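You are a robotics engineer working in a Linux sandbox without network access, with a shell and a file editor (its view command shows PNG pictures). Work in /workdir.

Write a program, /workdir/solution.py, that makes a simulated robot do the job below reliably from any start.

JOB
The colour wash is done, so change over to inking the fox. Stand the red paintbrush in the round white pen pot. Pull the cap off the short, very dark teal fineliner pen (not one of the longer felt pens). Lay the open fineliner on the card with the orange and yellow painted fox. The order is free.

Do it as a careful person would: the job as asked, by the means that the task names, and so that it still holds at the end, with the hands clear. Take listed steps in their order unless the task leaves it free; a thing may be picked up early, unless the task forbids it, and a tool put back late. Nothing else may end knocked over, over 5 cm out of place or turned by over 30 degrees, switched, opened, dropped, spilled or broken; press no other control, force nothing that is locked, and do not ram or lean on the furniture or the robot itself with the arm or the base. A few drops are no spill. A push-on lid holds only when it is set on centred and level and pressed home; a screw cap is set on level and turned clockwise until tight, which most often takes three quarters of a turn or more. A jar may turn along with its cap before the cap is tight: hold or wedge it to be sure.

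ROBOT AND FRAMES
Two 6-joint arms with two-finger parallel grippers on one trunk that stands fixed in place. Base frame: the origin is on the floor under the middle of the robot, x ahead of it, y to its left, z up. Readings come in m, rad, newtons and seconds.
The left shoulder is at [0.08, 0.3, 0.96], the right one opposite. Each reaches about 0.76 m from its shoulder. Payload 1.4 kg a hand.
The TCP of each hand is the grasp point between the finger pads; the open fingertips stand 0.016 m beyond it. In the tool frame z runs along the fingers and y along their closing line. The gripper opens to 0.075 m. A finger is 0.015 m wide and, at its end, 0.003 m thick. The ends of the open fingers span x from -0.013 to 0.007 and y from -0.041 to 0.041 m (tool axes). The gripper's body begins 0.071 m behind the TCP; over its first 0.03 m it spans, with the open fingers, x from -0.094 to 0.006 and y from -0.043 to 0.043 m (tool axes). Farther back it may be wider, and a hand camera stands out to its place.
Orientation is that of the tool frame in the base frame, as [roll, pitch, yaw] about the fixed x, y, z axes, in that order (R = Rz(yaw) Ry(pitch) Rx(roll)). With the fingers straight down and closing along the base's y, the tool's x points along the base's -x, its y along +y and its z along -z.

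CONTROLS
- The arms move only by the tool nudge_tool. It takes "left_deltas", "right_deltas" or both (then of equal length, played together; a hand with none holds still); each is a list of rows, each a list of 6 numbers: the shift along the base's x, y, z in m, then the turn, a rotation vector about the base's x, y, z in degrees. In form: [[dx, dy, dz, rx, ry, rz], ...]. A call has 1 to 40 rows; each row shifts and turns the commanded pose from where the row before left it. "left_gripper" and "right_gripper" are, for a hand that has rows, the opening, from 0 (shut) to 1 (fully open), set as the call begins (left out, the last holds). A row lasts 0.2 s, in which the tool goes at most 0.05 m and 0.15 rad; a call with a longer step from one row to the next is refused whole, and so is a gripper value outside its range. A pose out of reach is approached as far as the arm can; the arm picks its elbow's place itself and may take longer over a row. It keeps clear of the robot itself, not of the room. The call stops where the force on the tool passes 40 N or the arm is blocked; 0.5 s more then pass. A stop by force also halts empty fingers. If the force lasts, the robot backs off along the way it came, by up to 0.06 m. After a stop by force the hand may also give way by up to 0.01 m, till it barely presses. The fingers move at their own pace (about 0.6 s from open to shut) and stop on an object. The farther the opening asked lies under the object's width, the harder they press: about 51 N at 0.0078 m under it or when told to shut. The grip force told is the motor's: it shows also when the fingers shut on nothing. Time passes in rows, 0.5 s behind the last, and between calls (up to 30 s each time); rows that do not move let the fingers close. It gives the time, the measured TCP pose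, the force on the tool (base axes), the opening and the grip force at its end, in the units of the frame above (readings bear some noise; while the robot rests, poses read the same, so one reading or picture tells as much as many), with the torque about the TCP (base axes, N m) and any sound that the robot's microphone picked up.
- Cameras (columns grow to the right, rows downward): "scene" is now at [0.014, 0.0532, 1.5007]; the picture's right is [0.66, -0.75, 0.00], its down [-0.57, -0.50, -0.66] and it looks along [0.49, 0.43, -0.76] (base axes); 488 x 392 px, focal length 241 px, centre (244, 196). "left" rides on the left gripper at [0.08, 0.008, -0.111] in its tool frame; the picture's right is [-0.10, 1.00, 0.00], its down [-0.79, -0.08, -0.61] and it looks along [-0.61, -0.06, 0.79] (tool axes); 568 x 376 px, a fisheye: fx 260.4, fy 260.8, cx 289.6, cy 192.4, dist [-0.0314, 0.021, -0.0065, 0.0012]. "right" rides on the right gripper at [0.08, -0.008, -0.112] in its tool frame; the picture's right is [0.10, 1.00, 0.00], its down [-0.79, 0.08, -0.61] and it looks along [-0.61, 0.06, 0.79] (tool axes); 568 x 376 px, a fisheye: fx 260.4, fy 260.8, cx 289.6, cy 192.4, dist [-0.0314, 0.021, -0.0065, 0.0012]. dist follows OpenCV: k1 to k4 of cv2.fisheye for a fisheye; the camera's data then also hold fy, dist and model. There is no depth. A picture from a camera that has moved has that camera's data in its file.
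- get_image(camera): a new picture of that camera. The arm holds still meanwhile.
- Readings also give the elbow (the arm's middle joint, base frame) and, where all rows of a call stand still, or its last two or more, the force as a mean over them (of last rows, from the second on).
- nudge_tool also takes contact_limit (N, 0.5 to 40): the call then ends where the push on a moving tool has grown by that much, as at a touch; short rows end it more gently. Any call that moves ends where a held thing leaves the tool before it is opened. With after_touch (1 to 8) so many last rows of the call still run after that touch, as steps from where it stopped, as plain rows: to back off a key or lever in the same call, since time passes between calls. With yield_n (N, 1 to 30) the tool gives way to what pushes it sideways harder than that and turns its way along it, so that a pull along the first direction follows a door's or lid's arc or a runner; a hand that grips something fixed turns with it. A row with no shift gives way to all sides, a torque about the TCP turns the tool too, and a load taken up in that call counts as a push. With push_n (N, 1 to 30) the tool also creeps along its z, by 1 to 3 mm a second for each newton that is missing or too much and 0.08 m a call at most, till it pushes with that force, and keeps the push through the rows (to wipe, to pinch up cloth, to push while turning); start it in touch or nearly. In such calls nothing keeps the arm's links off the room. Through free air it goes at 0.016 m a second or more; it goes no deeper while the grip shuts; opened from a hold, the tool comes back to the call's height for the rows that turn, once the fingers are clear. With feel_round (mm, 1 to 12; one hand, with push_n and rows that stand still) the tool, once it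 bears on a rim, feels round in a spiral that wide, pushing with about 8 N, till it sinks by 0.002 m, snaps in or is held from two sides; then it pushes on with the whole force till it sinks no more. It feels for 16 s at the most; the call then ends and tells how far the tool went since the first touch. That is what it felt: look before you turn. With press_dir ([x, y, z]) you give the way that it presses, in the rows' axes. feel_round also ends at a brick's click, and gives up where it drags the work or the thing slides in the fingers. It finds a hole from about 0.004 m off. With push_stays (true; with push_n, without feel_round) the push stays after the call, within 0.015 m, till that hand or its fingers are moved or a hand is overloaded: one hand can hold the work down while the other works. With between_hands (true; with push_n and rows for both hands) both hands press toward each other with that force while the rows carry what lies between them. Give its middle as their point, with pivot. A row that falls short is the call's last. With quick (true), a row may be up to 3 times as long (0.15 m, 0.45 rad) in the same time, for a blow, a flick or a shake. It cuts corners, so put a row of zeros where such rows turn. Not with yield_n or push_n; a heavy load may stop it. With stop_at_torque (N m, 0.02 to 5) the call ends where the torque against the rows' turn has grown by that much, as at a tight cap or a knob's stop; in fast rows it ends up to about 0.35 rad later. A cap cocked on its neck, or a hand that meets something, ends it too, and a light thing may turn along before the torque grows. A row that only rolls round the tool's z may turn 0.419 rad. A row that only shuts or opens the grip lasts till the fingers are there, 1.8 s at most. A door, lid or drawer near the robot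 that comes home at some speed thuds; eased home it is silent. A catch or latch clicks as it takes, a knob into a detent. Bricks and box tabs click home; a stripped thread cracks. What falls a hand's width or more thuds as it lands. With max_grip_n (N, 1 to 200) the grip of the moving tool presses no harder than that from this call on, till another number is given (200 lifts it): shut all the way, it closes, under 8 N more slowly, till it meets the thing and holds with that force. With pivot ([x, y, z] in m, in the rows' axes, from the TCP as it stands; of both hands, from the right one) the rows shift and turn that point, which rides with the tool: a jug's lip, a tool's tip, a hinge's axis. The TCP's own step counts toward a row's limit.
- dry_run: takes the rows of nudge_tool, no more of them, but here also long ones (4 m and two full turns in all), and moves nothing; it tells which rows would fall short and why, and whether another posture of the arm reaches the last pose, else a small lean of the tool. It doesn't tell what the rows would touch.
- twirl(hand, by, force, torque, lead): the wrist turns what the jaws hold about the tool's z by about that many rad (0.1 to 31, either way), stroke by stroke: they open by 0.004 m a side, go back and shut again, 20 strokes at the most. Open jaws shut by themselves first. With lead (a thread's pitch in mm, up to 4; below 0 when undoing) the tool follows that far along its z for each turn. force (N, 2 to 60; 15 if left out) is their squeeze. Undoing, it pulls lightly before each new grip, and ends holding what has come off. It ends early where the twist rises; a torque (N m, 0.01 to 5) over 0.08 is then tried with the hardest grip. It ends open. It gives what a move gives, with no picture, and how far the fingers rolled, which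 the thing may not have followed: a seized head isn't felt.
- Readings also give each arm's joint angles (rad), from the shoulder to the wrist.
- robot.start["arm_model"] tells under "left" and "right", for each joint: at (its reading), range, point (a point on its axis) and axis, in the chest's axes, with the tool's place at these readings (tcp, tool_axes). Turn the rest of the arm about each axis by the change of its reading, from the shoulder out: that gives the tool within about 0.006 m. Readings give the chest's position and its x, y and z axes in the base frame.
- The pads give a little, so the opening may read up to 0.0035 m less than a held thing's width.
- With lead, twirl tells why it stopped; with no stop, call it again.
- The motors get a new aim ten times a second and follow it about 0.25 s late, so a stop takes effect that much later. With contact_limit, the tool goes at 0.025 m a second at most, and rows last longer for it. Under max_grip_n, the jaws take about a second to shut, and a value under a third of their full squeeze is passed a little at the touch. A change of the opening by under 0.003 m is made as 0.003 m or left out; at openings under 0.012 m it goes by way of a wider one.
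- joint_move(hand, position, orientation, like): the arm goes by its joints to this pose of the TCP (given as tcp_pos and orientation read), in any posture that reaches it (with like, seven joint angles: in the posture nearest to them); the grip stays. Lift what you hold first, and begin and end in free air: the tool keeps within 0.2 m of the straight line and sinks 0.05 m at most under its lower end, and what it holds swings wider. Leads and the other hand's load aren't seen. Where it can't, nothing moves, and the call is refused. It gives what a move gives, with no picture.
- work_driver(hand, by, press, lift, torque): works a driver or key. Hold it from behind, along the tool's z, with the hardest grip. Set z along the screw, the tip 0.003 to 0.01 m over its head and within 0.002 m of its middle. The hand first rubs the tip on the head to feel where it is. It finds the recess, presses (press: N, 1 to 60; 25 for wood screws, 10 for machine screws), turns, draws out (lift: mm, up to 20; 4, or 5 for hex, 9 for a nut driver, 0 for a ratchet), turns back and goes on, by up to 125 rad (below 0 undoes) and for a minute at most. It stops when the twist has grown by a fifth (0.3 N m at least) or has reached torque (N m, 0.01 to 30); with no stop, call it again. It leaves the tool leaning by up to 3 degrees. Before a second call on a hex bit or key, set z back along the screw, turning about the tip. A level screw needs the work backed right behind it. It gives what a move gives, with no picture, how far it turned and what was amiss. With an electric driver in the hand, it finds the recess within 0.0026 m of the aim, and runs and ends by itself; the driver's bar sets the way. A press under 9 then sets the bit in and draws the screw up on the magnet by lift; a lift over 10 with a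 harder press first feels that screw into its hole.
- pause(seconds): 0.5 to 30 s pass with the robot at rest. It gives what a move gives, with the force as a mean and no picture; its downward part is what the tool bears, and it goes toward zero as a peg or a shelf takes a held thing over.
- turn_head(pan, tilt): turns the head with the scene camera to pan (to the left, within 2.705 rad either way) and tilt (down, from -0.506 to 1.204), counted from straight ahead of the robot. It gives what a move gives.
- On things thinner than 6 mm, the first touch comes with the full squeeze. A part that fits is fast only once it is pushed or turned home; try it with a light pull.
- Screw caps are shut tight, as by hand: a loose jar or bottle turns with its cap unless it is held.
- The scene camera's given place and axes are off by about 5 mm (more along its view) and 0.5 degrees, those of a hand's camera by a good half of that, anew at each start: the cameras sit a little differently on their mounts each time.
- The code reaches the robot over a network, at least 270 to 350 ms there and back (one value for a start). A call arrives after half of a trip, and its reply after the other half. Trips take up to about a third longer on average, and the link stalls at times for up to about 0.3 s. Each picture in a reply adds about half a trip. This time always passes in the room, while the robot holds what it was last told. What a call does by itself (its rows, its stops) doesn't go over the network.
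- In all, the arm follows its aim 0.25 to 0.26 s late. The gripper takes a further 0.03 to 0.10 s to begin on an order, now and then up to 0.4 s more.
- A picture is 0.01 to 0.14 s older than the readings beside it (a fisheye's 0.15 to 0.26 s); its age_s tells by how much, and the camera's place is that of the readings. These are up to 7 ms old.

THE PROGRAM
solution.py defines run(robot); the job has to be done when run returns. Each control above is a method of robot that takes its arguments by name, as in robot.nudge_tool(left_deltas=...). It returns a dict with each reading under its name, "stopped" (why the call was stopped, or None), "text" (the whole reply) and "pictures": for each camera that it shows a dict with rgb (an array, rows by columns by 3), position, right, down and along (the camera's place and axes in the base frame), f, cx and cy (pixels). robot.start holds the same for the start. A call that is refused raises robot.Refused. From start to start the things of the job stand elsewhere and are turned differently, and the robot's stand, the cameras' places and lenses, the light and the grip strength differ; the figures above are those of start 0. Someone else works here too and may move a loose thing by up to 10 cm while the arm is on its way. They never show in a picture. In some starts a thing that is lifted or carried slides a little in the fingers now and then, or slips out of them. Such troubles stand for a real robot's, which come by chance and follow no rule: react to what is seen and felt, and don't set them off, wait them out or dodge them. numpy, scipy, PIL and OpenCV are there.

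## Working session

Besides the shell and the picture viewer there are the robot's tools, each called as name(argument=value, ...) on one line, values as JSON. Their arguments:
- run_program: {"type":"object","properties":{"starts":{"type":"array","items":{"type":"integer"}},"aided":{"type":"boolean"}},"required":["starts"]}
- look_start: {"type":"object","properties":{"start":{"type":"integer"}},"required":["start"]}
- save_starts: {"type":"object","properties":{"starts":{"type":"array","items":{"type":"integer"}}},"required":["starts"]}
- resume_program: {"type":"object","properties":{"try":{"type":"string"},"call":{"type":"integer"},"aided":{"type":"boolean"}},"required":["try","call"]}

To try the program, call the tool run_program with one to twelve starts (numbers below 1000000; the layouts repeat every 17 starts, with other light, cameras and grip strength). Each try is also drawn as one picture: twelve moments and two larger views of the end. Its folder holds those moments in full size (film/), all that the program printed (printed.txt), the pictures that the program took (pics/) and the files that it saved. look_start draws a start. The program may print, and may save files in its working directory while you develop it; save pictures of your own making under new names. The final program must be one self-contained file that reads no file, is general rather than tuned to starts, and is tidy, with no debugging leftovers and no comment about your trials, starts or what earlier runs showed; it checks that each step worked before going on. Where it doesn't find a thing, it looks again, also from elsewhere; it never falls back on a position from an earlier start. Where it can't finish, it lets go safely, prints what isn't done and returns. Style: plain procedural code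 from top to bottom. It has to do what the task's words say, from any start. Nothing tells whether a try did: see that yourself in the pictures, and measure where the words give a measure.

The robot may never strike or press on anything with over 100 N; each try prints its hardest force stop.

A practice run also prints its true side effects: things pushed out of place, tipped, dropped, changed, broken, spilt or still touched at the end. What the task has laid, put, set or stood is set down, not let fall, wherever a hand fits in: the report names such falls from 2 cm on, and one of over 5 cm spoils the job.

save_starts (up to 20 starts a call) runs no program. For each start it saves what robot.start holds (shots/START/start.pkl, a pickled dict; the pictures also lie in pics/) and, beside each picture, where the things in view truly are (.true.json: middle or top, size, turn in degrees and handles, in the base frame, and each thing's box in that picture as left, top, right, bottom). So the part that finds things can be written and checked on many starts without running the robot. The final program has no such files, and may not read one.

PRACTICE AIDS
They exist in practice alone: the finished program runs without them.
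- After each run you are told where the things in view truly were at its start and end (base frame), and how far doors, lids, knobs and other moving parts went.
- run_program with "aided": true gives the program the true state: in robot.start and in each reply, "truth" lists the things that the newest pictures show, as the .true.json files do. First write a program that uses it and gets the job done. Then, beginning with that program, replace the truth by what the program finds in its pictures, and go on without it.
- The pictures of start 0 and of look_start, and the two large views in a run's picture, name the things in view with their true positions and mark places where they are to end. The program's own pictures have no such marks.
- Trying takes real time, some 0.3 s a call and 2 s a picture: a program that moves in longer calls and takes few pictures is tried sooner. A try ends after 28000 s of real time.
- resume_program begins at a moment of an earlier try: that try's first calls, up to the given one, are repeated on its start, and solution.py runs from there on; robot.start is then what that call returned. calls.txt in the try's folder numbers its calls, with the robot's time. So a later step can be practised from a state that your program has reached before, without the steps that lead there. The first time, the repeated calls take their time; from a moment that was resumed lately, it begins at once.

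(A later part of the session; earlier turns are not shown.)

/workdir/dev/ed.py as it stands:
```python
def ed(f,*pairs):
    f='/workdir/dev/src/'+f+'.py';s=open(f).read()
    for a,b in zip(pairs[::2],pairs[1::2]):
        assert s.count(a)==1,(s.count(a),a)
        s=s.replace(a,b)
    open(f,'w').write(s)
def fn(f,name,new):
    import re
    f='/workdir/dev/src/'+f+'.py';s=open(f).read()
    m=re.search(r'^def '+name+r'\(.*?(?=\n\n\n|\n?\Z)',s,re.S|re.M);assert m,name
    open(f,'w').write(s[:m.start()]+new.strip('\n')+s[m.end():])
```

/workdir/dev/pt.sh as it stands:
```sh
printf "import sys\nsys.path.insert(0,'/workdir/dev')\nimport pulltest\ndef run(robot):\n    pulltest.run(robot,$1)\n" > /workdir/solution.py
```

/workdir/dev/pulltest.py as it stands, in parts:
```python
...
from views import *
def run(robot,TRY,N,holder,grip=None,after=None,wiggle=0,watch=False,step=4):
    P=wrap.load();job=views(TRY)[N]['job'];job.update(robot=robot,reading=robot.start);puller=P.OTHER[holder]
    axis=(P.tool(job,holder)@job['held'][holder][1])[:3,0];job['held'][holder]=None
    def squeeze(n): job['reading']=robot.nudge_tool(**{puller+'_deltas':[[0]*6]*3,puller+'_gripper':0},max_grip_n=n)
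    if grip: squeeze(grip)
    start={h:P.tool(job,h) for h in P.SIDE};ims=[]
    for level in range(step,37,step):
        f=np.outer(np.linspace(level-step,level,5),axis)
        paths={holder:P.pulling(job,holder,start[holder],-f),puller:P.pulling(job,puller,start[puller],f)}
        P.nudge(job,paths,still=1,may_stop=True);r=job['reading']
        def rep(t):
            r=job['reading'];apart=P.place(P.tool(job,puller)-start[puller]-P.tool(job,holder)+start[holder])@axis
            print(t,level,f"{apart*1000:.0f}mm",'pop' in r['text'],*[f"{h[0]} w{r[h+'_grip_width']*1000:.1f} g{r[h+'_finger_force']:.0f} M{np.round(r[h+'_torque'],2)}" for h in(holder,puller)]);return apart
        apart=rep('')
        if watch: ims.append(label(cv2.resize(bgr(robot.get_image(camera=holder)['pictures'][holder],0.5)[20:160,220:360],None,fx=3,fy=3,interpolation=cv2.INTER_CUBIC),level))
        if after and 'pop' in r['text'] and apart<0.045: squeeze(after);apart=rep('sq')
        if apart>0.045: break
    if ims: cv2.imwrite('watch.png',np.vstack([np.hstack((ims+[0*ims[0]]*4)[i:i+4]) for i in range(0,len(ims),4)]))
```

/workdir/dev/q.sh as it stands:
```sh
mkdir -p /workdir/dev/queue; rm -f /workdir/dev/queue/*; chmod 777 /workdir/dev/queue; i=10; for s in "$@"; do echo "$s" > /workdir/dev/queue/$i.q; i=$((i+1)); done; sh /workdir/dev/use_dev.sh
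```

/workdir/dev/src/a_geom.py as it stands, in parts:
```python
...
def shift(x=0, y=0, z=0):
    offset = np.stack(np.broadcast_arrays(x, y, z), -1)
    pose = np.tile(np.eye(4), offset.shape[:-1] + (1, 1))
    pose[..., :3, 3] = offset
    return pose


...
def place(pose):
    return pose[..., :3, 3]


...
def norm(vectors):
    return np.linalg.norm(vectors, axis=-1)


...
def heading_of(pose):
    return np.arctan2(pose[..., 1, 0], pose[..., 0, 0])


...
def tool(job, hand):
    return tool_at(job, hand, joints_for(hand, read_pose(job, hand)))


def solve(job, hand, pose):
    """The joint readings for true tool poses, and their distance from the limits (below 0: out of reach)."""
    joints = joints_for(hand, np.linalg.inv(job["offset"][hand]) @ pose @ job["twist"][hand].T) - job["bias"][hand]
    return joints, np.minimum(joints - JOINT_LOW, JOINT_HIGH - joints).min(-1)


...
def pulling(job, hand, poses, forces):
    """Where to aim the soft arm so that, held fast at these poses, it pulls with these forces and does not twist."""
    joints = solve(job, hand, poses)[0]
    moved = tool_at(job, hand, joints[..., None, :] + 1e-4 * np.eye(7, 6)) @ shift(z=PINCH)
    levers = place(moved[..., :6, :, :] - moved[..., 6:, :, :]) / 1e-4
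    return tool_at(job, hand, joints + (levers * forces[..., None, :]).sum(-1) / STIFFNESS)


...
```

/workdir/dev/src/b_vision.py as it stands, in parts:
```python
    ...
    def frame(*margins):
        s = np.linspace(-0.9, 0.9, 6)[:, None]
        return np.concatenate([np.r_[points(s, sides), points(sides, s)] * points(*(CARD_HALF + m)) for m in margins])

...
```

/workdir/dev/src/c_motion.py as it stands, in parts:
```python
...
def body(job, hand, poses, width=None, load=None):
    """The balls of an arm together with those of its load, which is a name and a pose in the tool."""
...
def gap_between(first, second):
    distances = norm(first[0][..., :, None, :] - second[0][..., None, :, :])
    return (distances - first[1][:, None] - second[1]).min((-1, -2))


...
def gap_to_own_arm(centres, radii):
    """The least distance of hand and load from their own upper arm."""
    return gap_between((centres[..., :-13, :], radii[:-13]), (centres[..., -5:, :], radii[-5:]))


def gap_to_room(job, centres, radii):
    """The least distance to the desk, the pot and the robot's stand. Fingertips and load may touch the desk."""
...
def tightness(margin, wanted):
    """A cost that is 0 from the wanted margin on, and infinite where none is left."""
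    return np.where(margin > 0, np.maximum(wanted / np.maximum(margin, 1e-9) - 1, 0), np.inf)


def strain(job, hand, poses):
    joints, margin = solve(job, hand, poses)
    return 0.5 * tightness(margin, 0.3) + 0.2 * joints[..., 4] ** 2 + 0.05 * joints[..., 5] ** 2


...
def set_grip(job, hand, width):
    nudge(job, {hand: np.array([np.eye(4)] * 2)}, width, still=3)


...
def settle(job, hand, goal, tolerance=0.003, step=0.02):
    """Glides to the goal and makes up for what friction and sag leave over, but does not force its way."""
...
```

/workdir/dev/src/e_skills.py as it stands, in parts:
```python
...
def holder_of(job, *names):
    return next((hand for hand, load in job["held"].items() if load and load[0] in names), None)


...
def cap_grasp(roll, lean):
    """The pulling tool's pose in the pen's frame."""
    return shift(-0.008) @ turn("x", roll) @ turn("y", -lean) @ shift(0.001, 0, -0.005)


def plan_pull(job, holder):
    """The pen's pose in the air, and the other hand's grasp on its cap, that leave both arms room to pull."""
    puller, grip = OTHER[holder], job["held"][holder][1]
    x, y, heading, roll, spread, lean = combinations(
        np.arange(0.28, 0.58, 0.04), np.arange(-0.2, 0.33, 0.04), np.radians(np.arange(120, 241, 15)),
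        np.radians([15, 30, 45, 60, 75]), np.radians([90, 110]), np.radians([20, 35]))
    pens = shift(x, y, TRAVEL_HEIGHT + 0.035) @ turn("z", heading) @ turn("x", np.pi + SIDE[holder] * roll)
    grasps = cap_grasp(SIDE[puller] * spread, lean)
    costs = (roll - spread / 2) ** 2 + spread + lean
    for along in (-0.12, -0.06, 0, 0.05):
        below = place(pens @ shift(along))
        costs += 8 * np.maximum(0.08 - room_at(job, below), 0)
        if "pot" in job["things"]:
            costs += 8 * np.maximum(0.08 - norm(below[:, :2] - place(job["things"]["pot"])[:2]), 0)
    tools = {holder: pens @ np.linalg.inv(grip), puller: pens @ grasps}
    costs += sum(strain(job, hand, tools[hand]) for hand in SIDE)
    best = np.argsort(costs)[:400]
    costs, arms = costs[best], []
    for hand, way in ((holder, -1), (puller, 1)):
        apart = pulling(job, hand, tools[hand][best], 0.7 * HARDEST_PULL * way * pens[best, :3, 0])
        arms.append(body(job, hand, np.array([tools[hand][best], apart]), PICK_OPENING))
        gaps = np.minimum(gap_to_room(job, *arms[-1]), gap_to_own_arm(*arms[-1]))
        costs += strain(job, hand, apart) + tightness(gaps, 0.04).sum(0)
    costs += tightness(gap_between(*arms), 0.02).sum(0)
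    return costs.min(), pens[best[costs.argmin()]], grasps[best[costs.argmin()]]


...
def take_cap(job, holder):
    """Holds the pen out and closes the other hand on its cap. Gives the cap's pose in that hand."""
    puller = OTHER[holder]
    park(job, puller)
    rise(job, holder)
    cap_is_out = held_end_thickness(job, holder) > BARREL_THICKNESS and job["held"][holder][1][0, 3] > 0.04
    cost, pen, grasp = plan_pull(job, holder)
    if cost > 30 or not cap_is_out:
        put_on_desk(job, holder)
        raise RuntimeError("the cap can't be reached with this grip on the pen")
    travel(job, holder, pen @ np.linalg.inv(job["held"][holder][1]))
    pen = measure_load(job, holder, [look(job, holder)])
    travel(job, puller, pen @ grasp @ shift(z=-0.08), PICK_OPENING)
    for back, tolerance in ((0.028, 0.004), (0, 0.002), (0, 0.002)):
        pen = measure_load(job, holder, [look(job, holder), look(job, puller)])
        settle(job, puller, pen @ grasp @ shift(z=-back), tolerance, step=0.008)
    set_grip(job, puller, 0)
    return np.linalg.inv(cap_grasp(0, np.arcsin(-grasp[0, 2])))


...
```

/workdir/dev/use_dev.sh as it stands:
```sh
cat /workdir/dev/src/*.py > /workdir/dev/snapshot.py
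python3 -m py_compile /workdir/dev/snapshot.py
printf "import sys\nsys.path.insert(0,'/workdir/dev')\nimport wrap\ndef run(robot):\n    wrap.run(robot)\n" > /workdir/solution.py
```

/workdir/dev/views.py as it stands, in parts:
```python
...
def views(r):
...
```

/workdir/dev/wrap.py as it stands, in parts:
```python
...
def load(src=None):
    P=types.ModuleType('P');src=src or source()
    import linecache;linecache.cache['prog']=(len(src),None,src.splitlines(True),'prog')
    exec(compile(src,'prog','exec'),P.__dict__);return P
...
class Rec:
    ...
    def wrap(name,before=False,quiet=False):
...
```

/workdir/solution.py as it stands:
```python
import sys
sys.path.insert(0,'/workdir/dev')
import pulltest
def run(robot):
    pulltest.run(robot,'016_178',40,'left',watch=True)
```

View /workdir/runs/017_start178/watch.png

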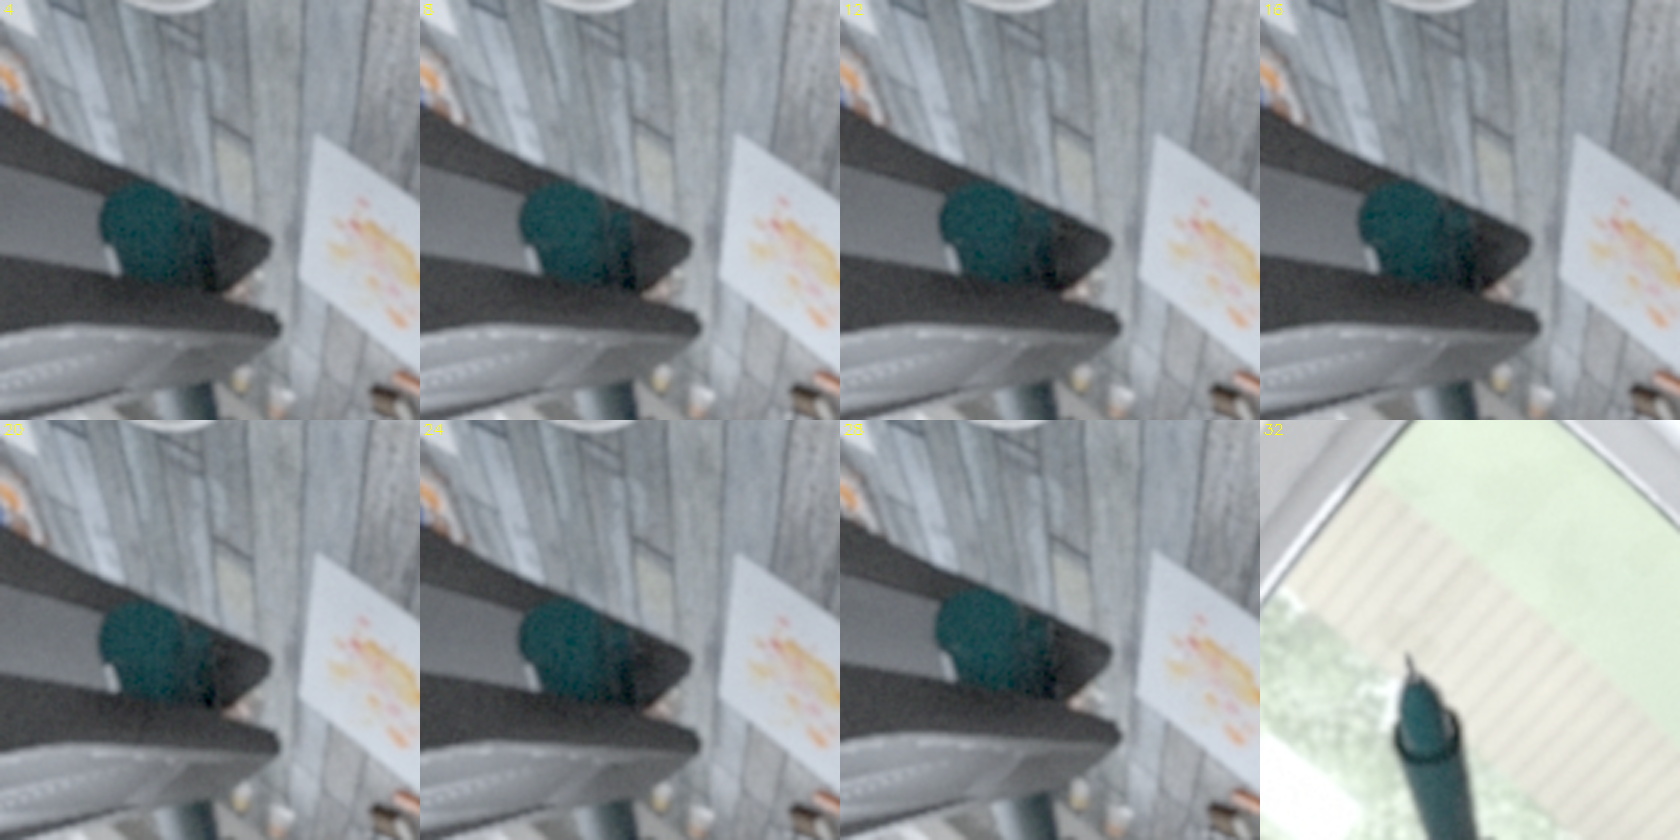

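```bash
cd /workdir/dev; sh pt.sh "'016_178',40,'left',grip=22"
```

```text
(no output)
```

resume_program(try="016_start178", call=43)

```text
start 178: the program ran to its end; ended at 91 s after 6 calls; force stops 0; side effects: fineliner is still touched; fineliner/cap is still touched; picture: runs/018_start178/film.png
truly, at the start (base frame, m): red paintbrush middle [0.308, -0.17, 0.764], turned -90.0 degrees; pen pot middle [0.41, -0.022, 0.809], turned 8.0 degrees; fineliner middle [0.404, 0.12, 0.765], turned -90.0 degrees; painted fox card middle [0.68, 0.02, 0.76], turned -92.0 degrees; pencil middle [0.49, 0.33, 0.764], turned -87.0 degrees; fineliner cap middle [0.355, 0.121, 0.765], turned -90.0 degrees; blank card middle [0.585, -0.3, 0.76], turned -93.0 degrees; pencil sketch card middle [0.59, 0.378, 0.76], turned -86.0 degrees; clear ruler middle [0.612, 0.205, 0.761], turned -60.0 degrees; scarlet pen cap middle [0.646, 0.287, 0.764], turned -157.0 degrees; dark red pen cap middle [0.635, 0.212, 0.764], turned -146.0 degrees; salmon pen cap middle [0.677, 0.243, 0.764], turned -145.0 degrees; scarlet felt pen middle [0.673, 0.223, 0.764], turned -157.0 degrees; orange paint pan middle [0.715, -0.292, 0.766], turned -90.0 degrees; yellow paint pan middle [0.715, -0.33, 0.766], turned -50.0 degrees; dark red felt pen middle [0.673, 0.154, 0.764], turned -146.0 degrees
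truly, at the end (base frame, m): red paintbrush middle [0.308, -0.17, 0.764], turned -90.0 degrees; pen pot middle [0.41, -0.022, 0.809], turned 8.0 degrees; fineliner middle [0.537, 0.114, 1.009], turned -96.0 degrees; painted fox card middle [0.68, 0.02, 0.76], turned -92.0 degrees; fineliner cap middle [0.278, 0.073, 0.879], turned -52.0 degrees; clear ruler middle [0.612, 0.205, 0.761], turned -60.0 degrees; dark red pen cap middle [0.635, 0.212, 0.764], turned -146.0 degrees; dark red felt pen middle [0.673, 0.154, 0.764], turned -146.0 degrees; scarlet felt pen middle [0.673, 0.223, 0.764], turned -157.0 degrees; salmon pen cap middle [0.677, 0.243, 0.764], turned -145.0 degrees; orange felt pen middle [0.732, 0.124, 0.764], turned 28.0 degrees; salmon felt pen middle [0.716, 0.185, 0.764], turned -145.0 degrees; scarlet pen cap middle [0.646, 0.287, 0.764], turned -157.0 degrees; pencil middle [0.49, 0.33, 0.764], turned -87.0 degrees; orange pen cap middle [0.765, 0.062, 0.764], turned 28.0 degrees; pencil sketch card middle [0.59, 0.378, 0.76], turned -86.0 degrees
 4 5mm False l w8.8 g51 M[ 0.04 -0.06  0.07] r w9.5 g21 M[-0.01  0.04 -0.17]
 8 7mm False l w8.8 g49 M[ 0.03 -0.05  0.02] r w9.5 g21 M[-0.06  0.03 -0.23]
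 12 9mm False l w8.8 g50 M[ 0.   -0.08  0.07] r w9.5 g21 M[ 0.01  0.03 -0.11]
 16 13mm True l w8.8 g50 M[-0.04  0.15 -0.12] r w9.5 g22 M[-0.05 -0.14 -0.3 ]
 20 207mm False l w8.8 g50 M[ 0.    0.05 -0.09] r w9.1 g20 M[ 0.   -0.09 -0.14]
```

```bash
cd /workdir/dev; python3 - <<'EOF'
s=open('pulltest.py').read()
s=s.replace("step=4):","step=4,out=0):").replace("    if grip: squeeze(grip)\n","    if out:\n        T=P.tool(job,puller);P.set_grip(job,puller,0.02);P.settle(job,puller,P.shift(*axis*out)@T,0.0015,0.004);P.set_grip(job,puller,0);print('moved',P.place(P.tool(job,puller)-T))\n    if grip: squeeze(grip)\n")
open('pulltest.py','w').write(s)
EOF
sh pt.sh "'016_178',40,'left',out=0.005"
```

```text
(no output)
```

resume_program(try="016_start178", call=43)

```text
start 178: the program ran to its end; ended at 92 s after 7 calls; force stops 0; side effects: fineliner is still touched; fineliner/cap is still touched; picture: runs/019_start178/film.png
truly, at the start (base frame, m): red paintbrush middle [0.308, -0.17, 0.764], turned -90.0 degrees; pen pot middle [0.41, -0.022, 0.809], turned 8.0 degrees; fineliner middle [0.404, 0.12, 0.765], turned -90.0 degrees; painted fox card middle [0.68, 0.02, 0.76], turned -92.0 degrees; pencil middle [0.49, 0.33, 0.764], turned -87.0 degrees; fineliner cap middle [0.355, 0.121, 0.765], turned -90.0 degrees; blank card middle [0.585, -0.3, 0.76], turned -93.0 degrees; pencil sketch card middle [0.59, 0.378, 0.76], turned -86.0 degrees; clear ruler middle [0.612, 0.205, 0.761], turned -60.0 degrees; scarlet pen cap middle [0.646, 0.287, 0.764], turned -157.0 degrees; dark red pen cap middle [0.635, 0.212, 0.764], turned -146.0 degrees; salmon pen cap middle [0.677, 0.243, 0.764], turned -145.0 degrees; scarlet felt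 pen middle [0.673, 0.223, 0.764], turned -157.0 degrees; orange paint pan middle [0.715, -0.292, 0.766], turned -90.0 degrees; yellow paint pan middle [0.715, -0.33, 0.766], turned -50.0 degrees; dark red felt pen middle [0.673, 0.154, 0.764], turned -146.0 degrees
truly, at the end (base frame, m): red paintbrush middle [0.308, -0.17, 0.764], turned -90.0 degrees; pen pot middle [0.41, -0.022, 0.809], turned 8.0 degrees; fineliner middle [0.482, 0.084, 0.955], turned -92.0 degrees; painted fox card middle [0.68, 0.02, 0.76], turned -92.0 degrees; fineliner cap middle [0.353, 0.073, 0.908], turned -76.0 degrees; clear ruler middle [0.612, 0.205, 0.761], turned -60.0 degrees; dark red pen cap middle [0.635, 0.212, 0.764], turned -146.0 degrees; dark red felt pen middle [0.673, 0.154, 0.764], turned -146.0 degrees; scarlet felt pen middle [0.673, 0.223, 0.764], turned -157.0 degrees; pencil middle [0.49, 0.33, 0.764], turned -87.0 degrees; salmon pen cap middle [0.677, 0.243, 0.764], turned -145.0 degrees; orange felt pen middle [0.732, 0.124, 0.764], turned 28.0 degrees; salmon felt pen middle [0.716, 0.185, 0.764], turned -145.0 degrees; scarlet pen cap middle [0.646, 0.287, 0.764], turned -157.0 degrees; orange pen cap middle [0.765, 0.062, 0.764], turned 28.0 degrees; pencil sketch card middle [0.59, 0.378, 0.76], turned -86.0 degrees
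moved [-0.0055  0.0003  0.0005]
 4 3mm False l w8.8 g50 M[ 0.02 -0.15  0.14] r w8.8 g50 M[0.04 0.04 0.  ]
 8 79mm True l w8.8 g50 M[-0.03  0.06 -0.07] r w8.8 g50 M[ 0.03 -0.06 -0.03]
```

```bash
cd /workdir/dev; cat > t25.py <<'EOF'
import sys,re,glob,numpy as np
for d in sorted(glob.glob('/workdir/runs/'+sys.argv[1]+'_start*')):
    L=open(d+'/dbg.txt').read().split('\n');M=[];on=False;n=0
    for l in L:
        if 'plan_pull' in l: on=True;M=[];n=0
        if on and 'measure_load' in l and n==0:
            a=re.search(r'-> <\[([^]]*)\] x\[([^]]*)\]',l);M.append([np.array(x.split(),float) for x in a.groups()])
        if re.search(r' l n\d+.* r n\d+',l): n+=1
    p0,ax=M[0];print(d.split('/')[-1],'strokes',n,'along',*[f'{(p-p0)@ax*1000:.1f}' for p,_ in M[1:]],' last aside %.1f'%(1000*np.linalg.norm(np.cross(M[-1][0]-M[-2][0],ax))))
EOF
python3 t25.py '01[1456]'
```

```text
011_start15 strokes 3 along -1.0 -1.0 -1.8  last aside 2.8
011_start63 strokes 3 along -0.2 -0.5 0.5  last aside 0.7
011_start64 strokes 3 along 1.6 0.3 -0.3  last aside 1.3
011_start65 strokes 4 along 0.5 0.5 0.7  last aside 0.5
011_start66 strokes 3 along 0.1 -1.8 -2.2  last aside 1.2
011_start67 strokes 5 along 0.7 1.0 -1.8  last aside 2.0
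011_start68 strokes 2 along 0.4 -0.4 -2.3  last aside 6.1
011_start69 strokes 3 along 0.9 1.0 0.8  last aside 1.0
014_start250001 strokes 7 along 0.3 -0.2 -6.5  last aside 5.2
015_start250001 strokes 3 along -0.2 -0.6 -0.5  last aside 1.0
015_start67 strokes 6 along 0.5 0.4 -3.0  last aside 3.4
015_start72 strokes 3 along 0.2 0.1 1.0  last aside 2.5
015_start74 strokes 4 along 0.9 -0.2 0.3  last aside 0.6
016_start170 strokes 2 along -0.2 -0.5 -0.6  last aside 0.5
016_start171 strokes 3 along -0.1 -0.7 -2.2  last aside 2.2
016_start172 strokes 2 along 2.0 2.2 1.6  last aside 0.9
016_start173 strokes 3 along -0.5 -0.4 -0.3  last aside 0.5
016_start174 strokes 5 along 0.4 0.6 1.3  last aside 0.3
016_start175 strokes 3 along -3.7 -1.9 -3.2  last aside 2.5
016_start176 strokes 3 along 0.8 0.7 0.6  last aside 0.8
016_start177 strokes 5 along -0.2 0.2 -0.0  last aside 0.5
016_start178 strokes 8 along 1.3 -0.0 -1.3  last aside 0.4
016_start179 strokes 3 along -0.5 -0.8 -0.8  last aside 1.6
016_start180 strokes 3 along -0.3 -0.5 -1.3  last aside 1.3
016_start181 strokes 2 along -0.9 -0.0 -0.4  last aside 0.3
```

```bash
cd /workdir/dev; python3 - <<'EOF'
from ed import *
ed('e_skills','((0.028, 0.004), (0, 0.002), (0, 0.002))','((0.028, 0.004), (0, 0.002))',
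'''    """The pulling tool's pose in the pen's frame."""
    return shift(-0.008)''','''    """The pulling tool's pose in the pen's frame: so near the cap's end that the fingers miss the barrel."""
    return shift(-0.0035)''',
'''        apart = pulling(job, hand, tools[hand][best], 0.7 * HARDEST_PULL * way * pens[best, :3, 0])
        arms.append(body(job, hand, np.array([tools[hand][best], apart]), PICK_OPENING))
        gaps = np.minimum(gap_to_room(job, *arms[-1]), gap_to_own_arm(*arms[-1]))
        costs += strain(job, hand, apart) + tightness(gaps, 0.04).sum(0)
    costs += tightness(gap_between(*arms), 0.02).sum(0)
''','''        forces = np.linspace(0, way * HARDEST_PULL * pens[best, :3, 0], 4)
        recoil = pulling(job, hand, tools[hand][best], forces)
        centres, radii = body(job, hand, recoil, PICK_OPENING)
        gaps = np.minimum(gap_to_room(job, centres, radii), gap_to_own_arm(centres, radii))
        costs += strain(job, hand, recoil[2]) + 30 * np.maximum(0.04 - gaps, 0).sum(0) + tightness(gaps[0], 0.04)
        arms.append((centres[0], radii))
    costs += tightness(gap_between(*arms), 0.02)
''',"that leave both arms room to pull.","that leave both arms room to recoil.",
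"TRAVEL_HEIGHT + 0.035) @","TRAVEL_HEIGHT + 0.04) @")
EOF
cat > t26.py <<'EOF'
import re,time
from views import *
P=wrap.load()
for d in sorted(glob.glob('/workdir/runs/01[16]_start*')):
    V=views(d);job=next(v['job'] for v in V.values() if any(v['job']['held'].values()));h=P.holder_of(job,'pen')
    t=time.time();c,pen,g=P.plan_pull(job,h);pu=P.OTHER[h]
    R=P.pulling(job,pu,pen@g,np.outer([0,12,24,36],pen[:3,0]))
    print(d[-11:],h[0],round(c,1),P.place(pen)[:2],round(np.degrees(P.heading_of(pen))),'grip',round(np.degrees(np.arcsin(job['held'][h][1][2,0]))),'gap',np.round(P.gap_to_room(job,*P.body(job,pu,R,0.01))*1000),np.round(P.solve(job,pu,R)[1],1),round(time.time()-t,1))
EOF
python3 t26.py; sh q.sh
```

```text
011_start15 l 2.4 [0.4  0.04] -165 grip 0 gap [88. 77. 57. 56.] [0.7 0.5 0.4 0.3] 0.2
011_start63 l 2.4 [0.44 0.16] -165 grip -41 gap [92. 81. 77. 49.] [0.9 0.9 0.8 0.6] 0.2
011_start64 l 2.4 [0.48 0.04] 180 grip -41 gap [80. 80. 91. 85.] [1.1 0.9 0.8 0.6] 0.1
011_start65 l 2.2 [0.44 0.04] 180 grip -25 gap [88. 71. 50. 56.] [0.9 0.7 0.6 0.4] 0.2
011_start66 l 2.4 [0.4  0.04] -165 grip 0 gap [89. 77. 57. 54.] [0.7 0.5 0.4 0.3] 0.2
011_start67 l 2.4 [0.4  0.12] -150 grip 12 gap [98. 74. 80. 66.] [0.7 0.6 0.5 0.3] 0.2
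011_start68 l 2.6 [0.56 0.04] -165 grip -25 gap [93. 92. 92. 92.] [0.7 0.7 0.5 0.4] 0.2
011_start69 l 3.0 [0.44 0.08] 180 grip -40 gap [113. 101. 113.  48.] [1.  0.8 0.6 0.5] 0.2
16_start170 l 2.4 [0.44 0.2 ] -165 grip -26 gap [67. 67. 81. 51.] [0.4 0.4 0.4 0.4] 0.2
16_start171 l 2.5 [0.44 0.08] 180 grip -41 gap [113.  86.  62.  50.] [1.  1.  0.9 0.7] 0.2
16_start172 l 2.4 [0.44 0.08] 180 grip -41 gap [114.  85.  62.  49.] [1.  1.  0.9 0.7] 0.2
16_start173 r 2.5 [ 0.48 -0.2 ] 180 grip -41 gap [88. 78. 66. 58.] [0.7 0.7 0.7 0.7] 0.2
16_start174 l 2.4 [0.4 0. ] -165 grip 12 gap [118.  88.  83.  52.] [0.7 0.6 0.5 0.3] 0.2
16_start175 r 2.4 [0.44 0.08] -165 grip -41 gap [125.  83.  61.  68.] [0.5 0.5 0.4 0.4] 0.2
16_start176 r 2.4 [0.44 0.08] -165 grip -41 gap [123.  82.  61.  65.] [0.6 0.6 0.5 0.5] 0.2
16_start177 l 2.3 [ 0.4  -0.08] -165 grip 0 gap [ 99.  91. 106.  68.] [0.6 0.5 0.4 0.3] 0.2
16_start178 l 2.4 [0.44 0.16] -165 grip -40 gap [100.  89.  76.  48.] [1.  1.  0.8 0.6] 0.2
16_start179 l 2.4 [0.36 0.04] -150 grip 0 gap [87. 91. 56. 45.] [0.8 0.6 0.4 0.1] 0.1
16_start180 l 2.5 [0.44 0.08] 180 grip -40 gap [84. 69. 52. 49.] [1.  1.  0.9 0.7] 0.2
16_start181 r 2.7 [0.4 0. ] -165 grip -41 gap [92. 55. 51. 35.] [0.6 0.6 0.5 0.5] 0.2
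```

```bash
cd /workdir; ls; ls dev dev/src; wc -l dev/src/*.py; cat solution.py | head -30
```

```text
__pycache__
dev
pics
runs
shots
solution.py
start0
tmp
dev:
__pycache__
aid.py
col.py
e2.py
e3.py
ed.py
fing.py
fric.py
frompics.py
good011.py
good013.py
hand.pkl
kin0.py
lg.sh
lib0.py
map2.pkl
mkmap.py
mkthick.py
mont.py
mount.py
mount2.py
mount3.py
off.py
old010.py
pics.py
pt.sh
pulltest.py
q.sh
queue
reg.py
regs.pkl
scen.py
snapshot.py
src
t1.py
t10.py
t11.py
t12.py
t13.py
t14.py
t15.py
t16.py
t17.py
t18.py
t19.py
t2.py
t20.py
t21.py
t22.py
t23.py
t24.py
t25.py
t26.py
t3.py
t4.py
t5.py
t6.py
t7.py
t8.py
t9.py
thick.pkl
use_dev.sh
views.py
wrap.py

dev/src:
a_geom.py
b_vision.py
c_motion.py
d_find.py
e_skills.py
f_run.py
  239 dev/src/a_geom.py
  321 dev/src/b_vision.py
  179 dev/src/c_motion.py
  127 dev/src/d_find.py
  251 dev/src/e_skills.py
  188 dev/src/f_run.py
 1305 total
import sys
sys.path.insert(0,'/workdir/dev')
import wrap
def run(robot):
    wrap.run(robot)
```

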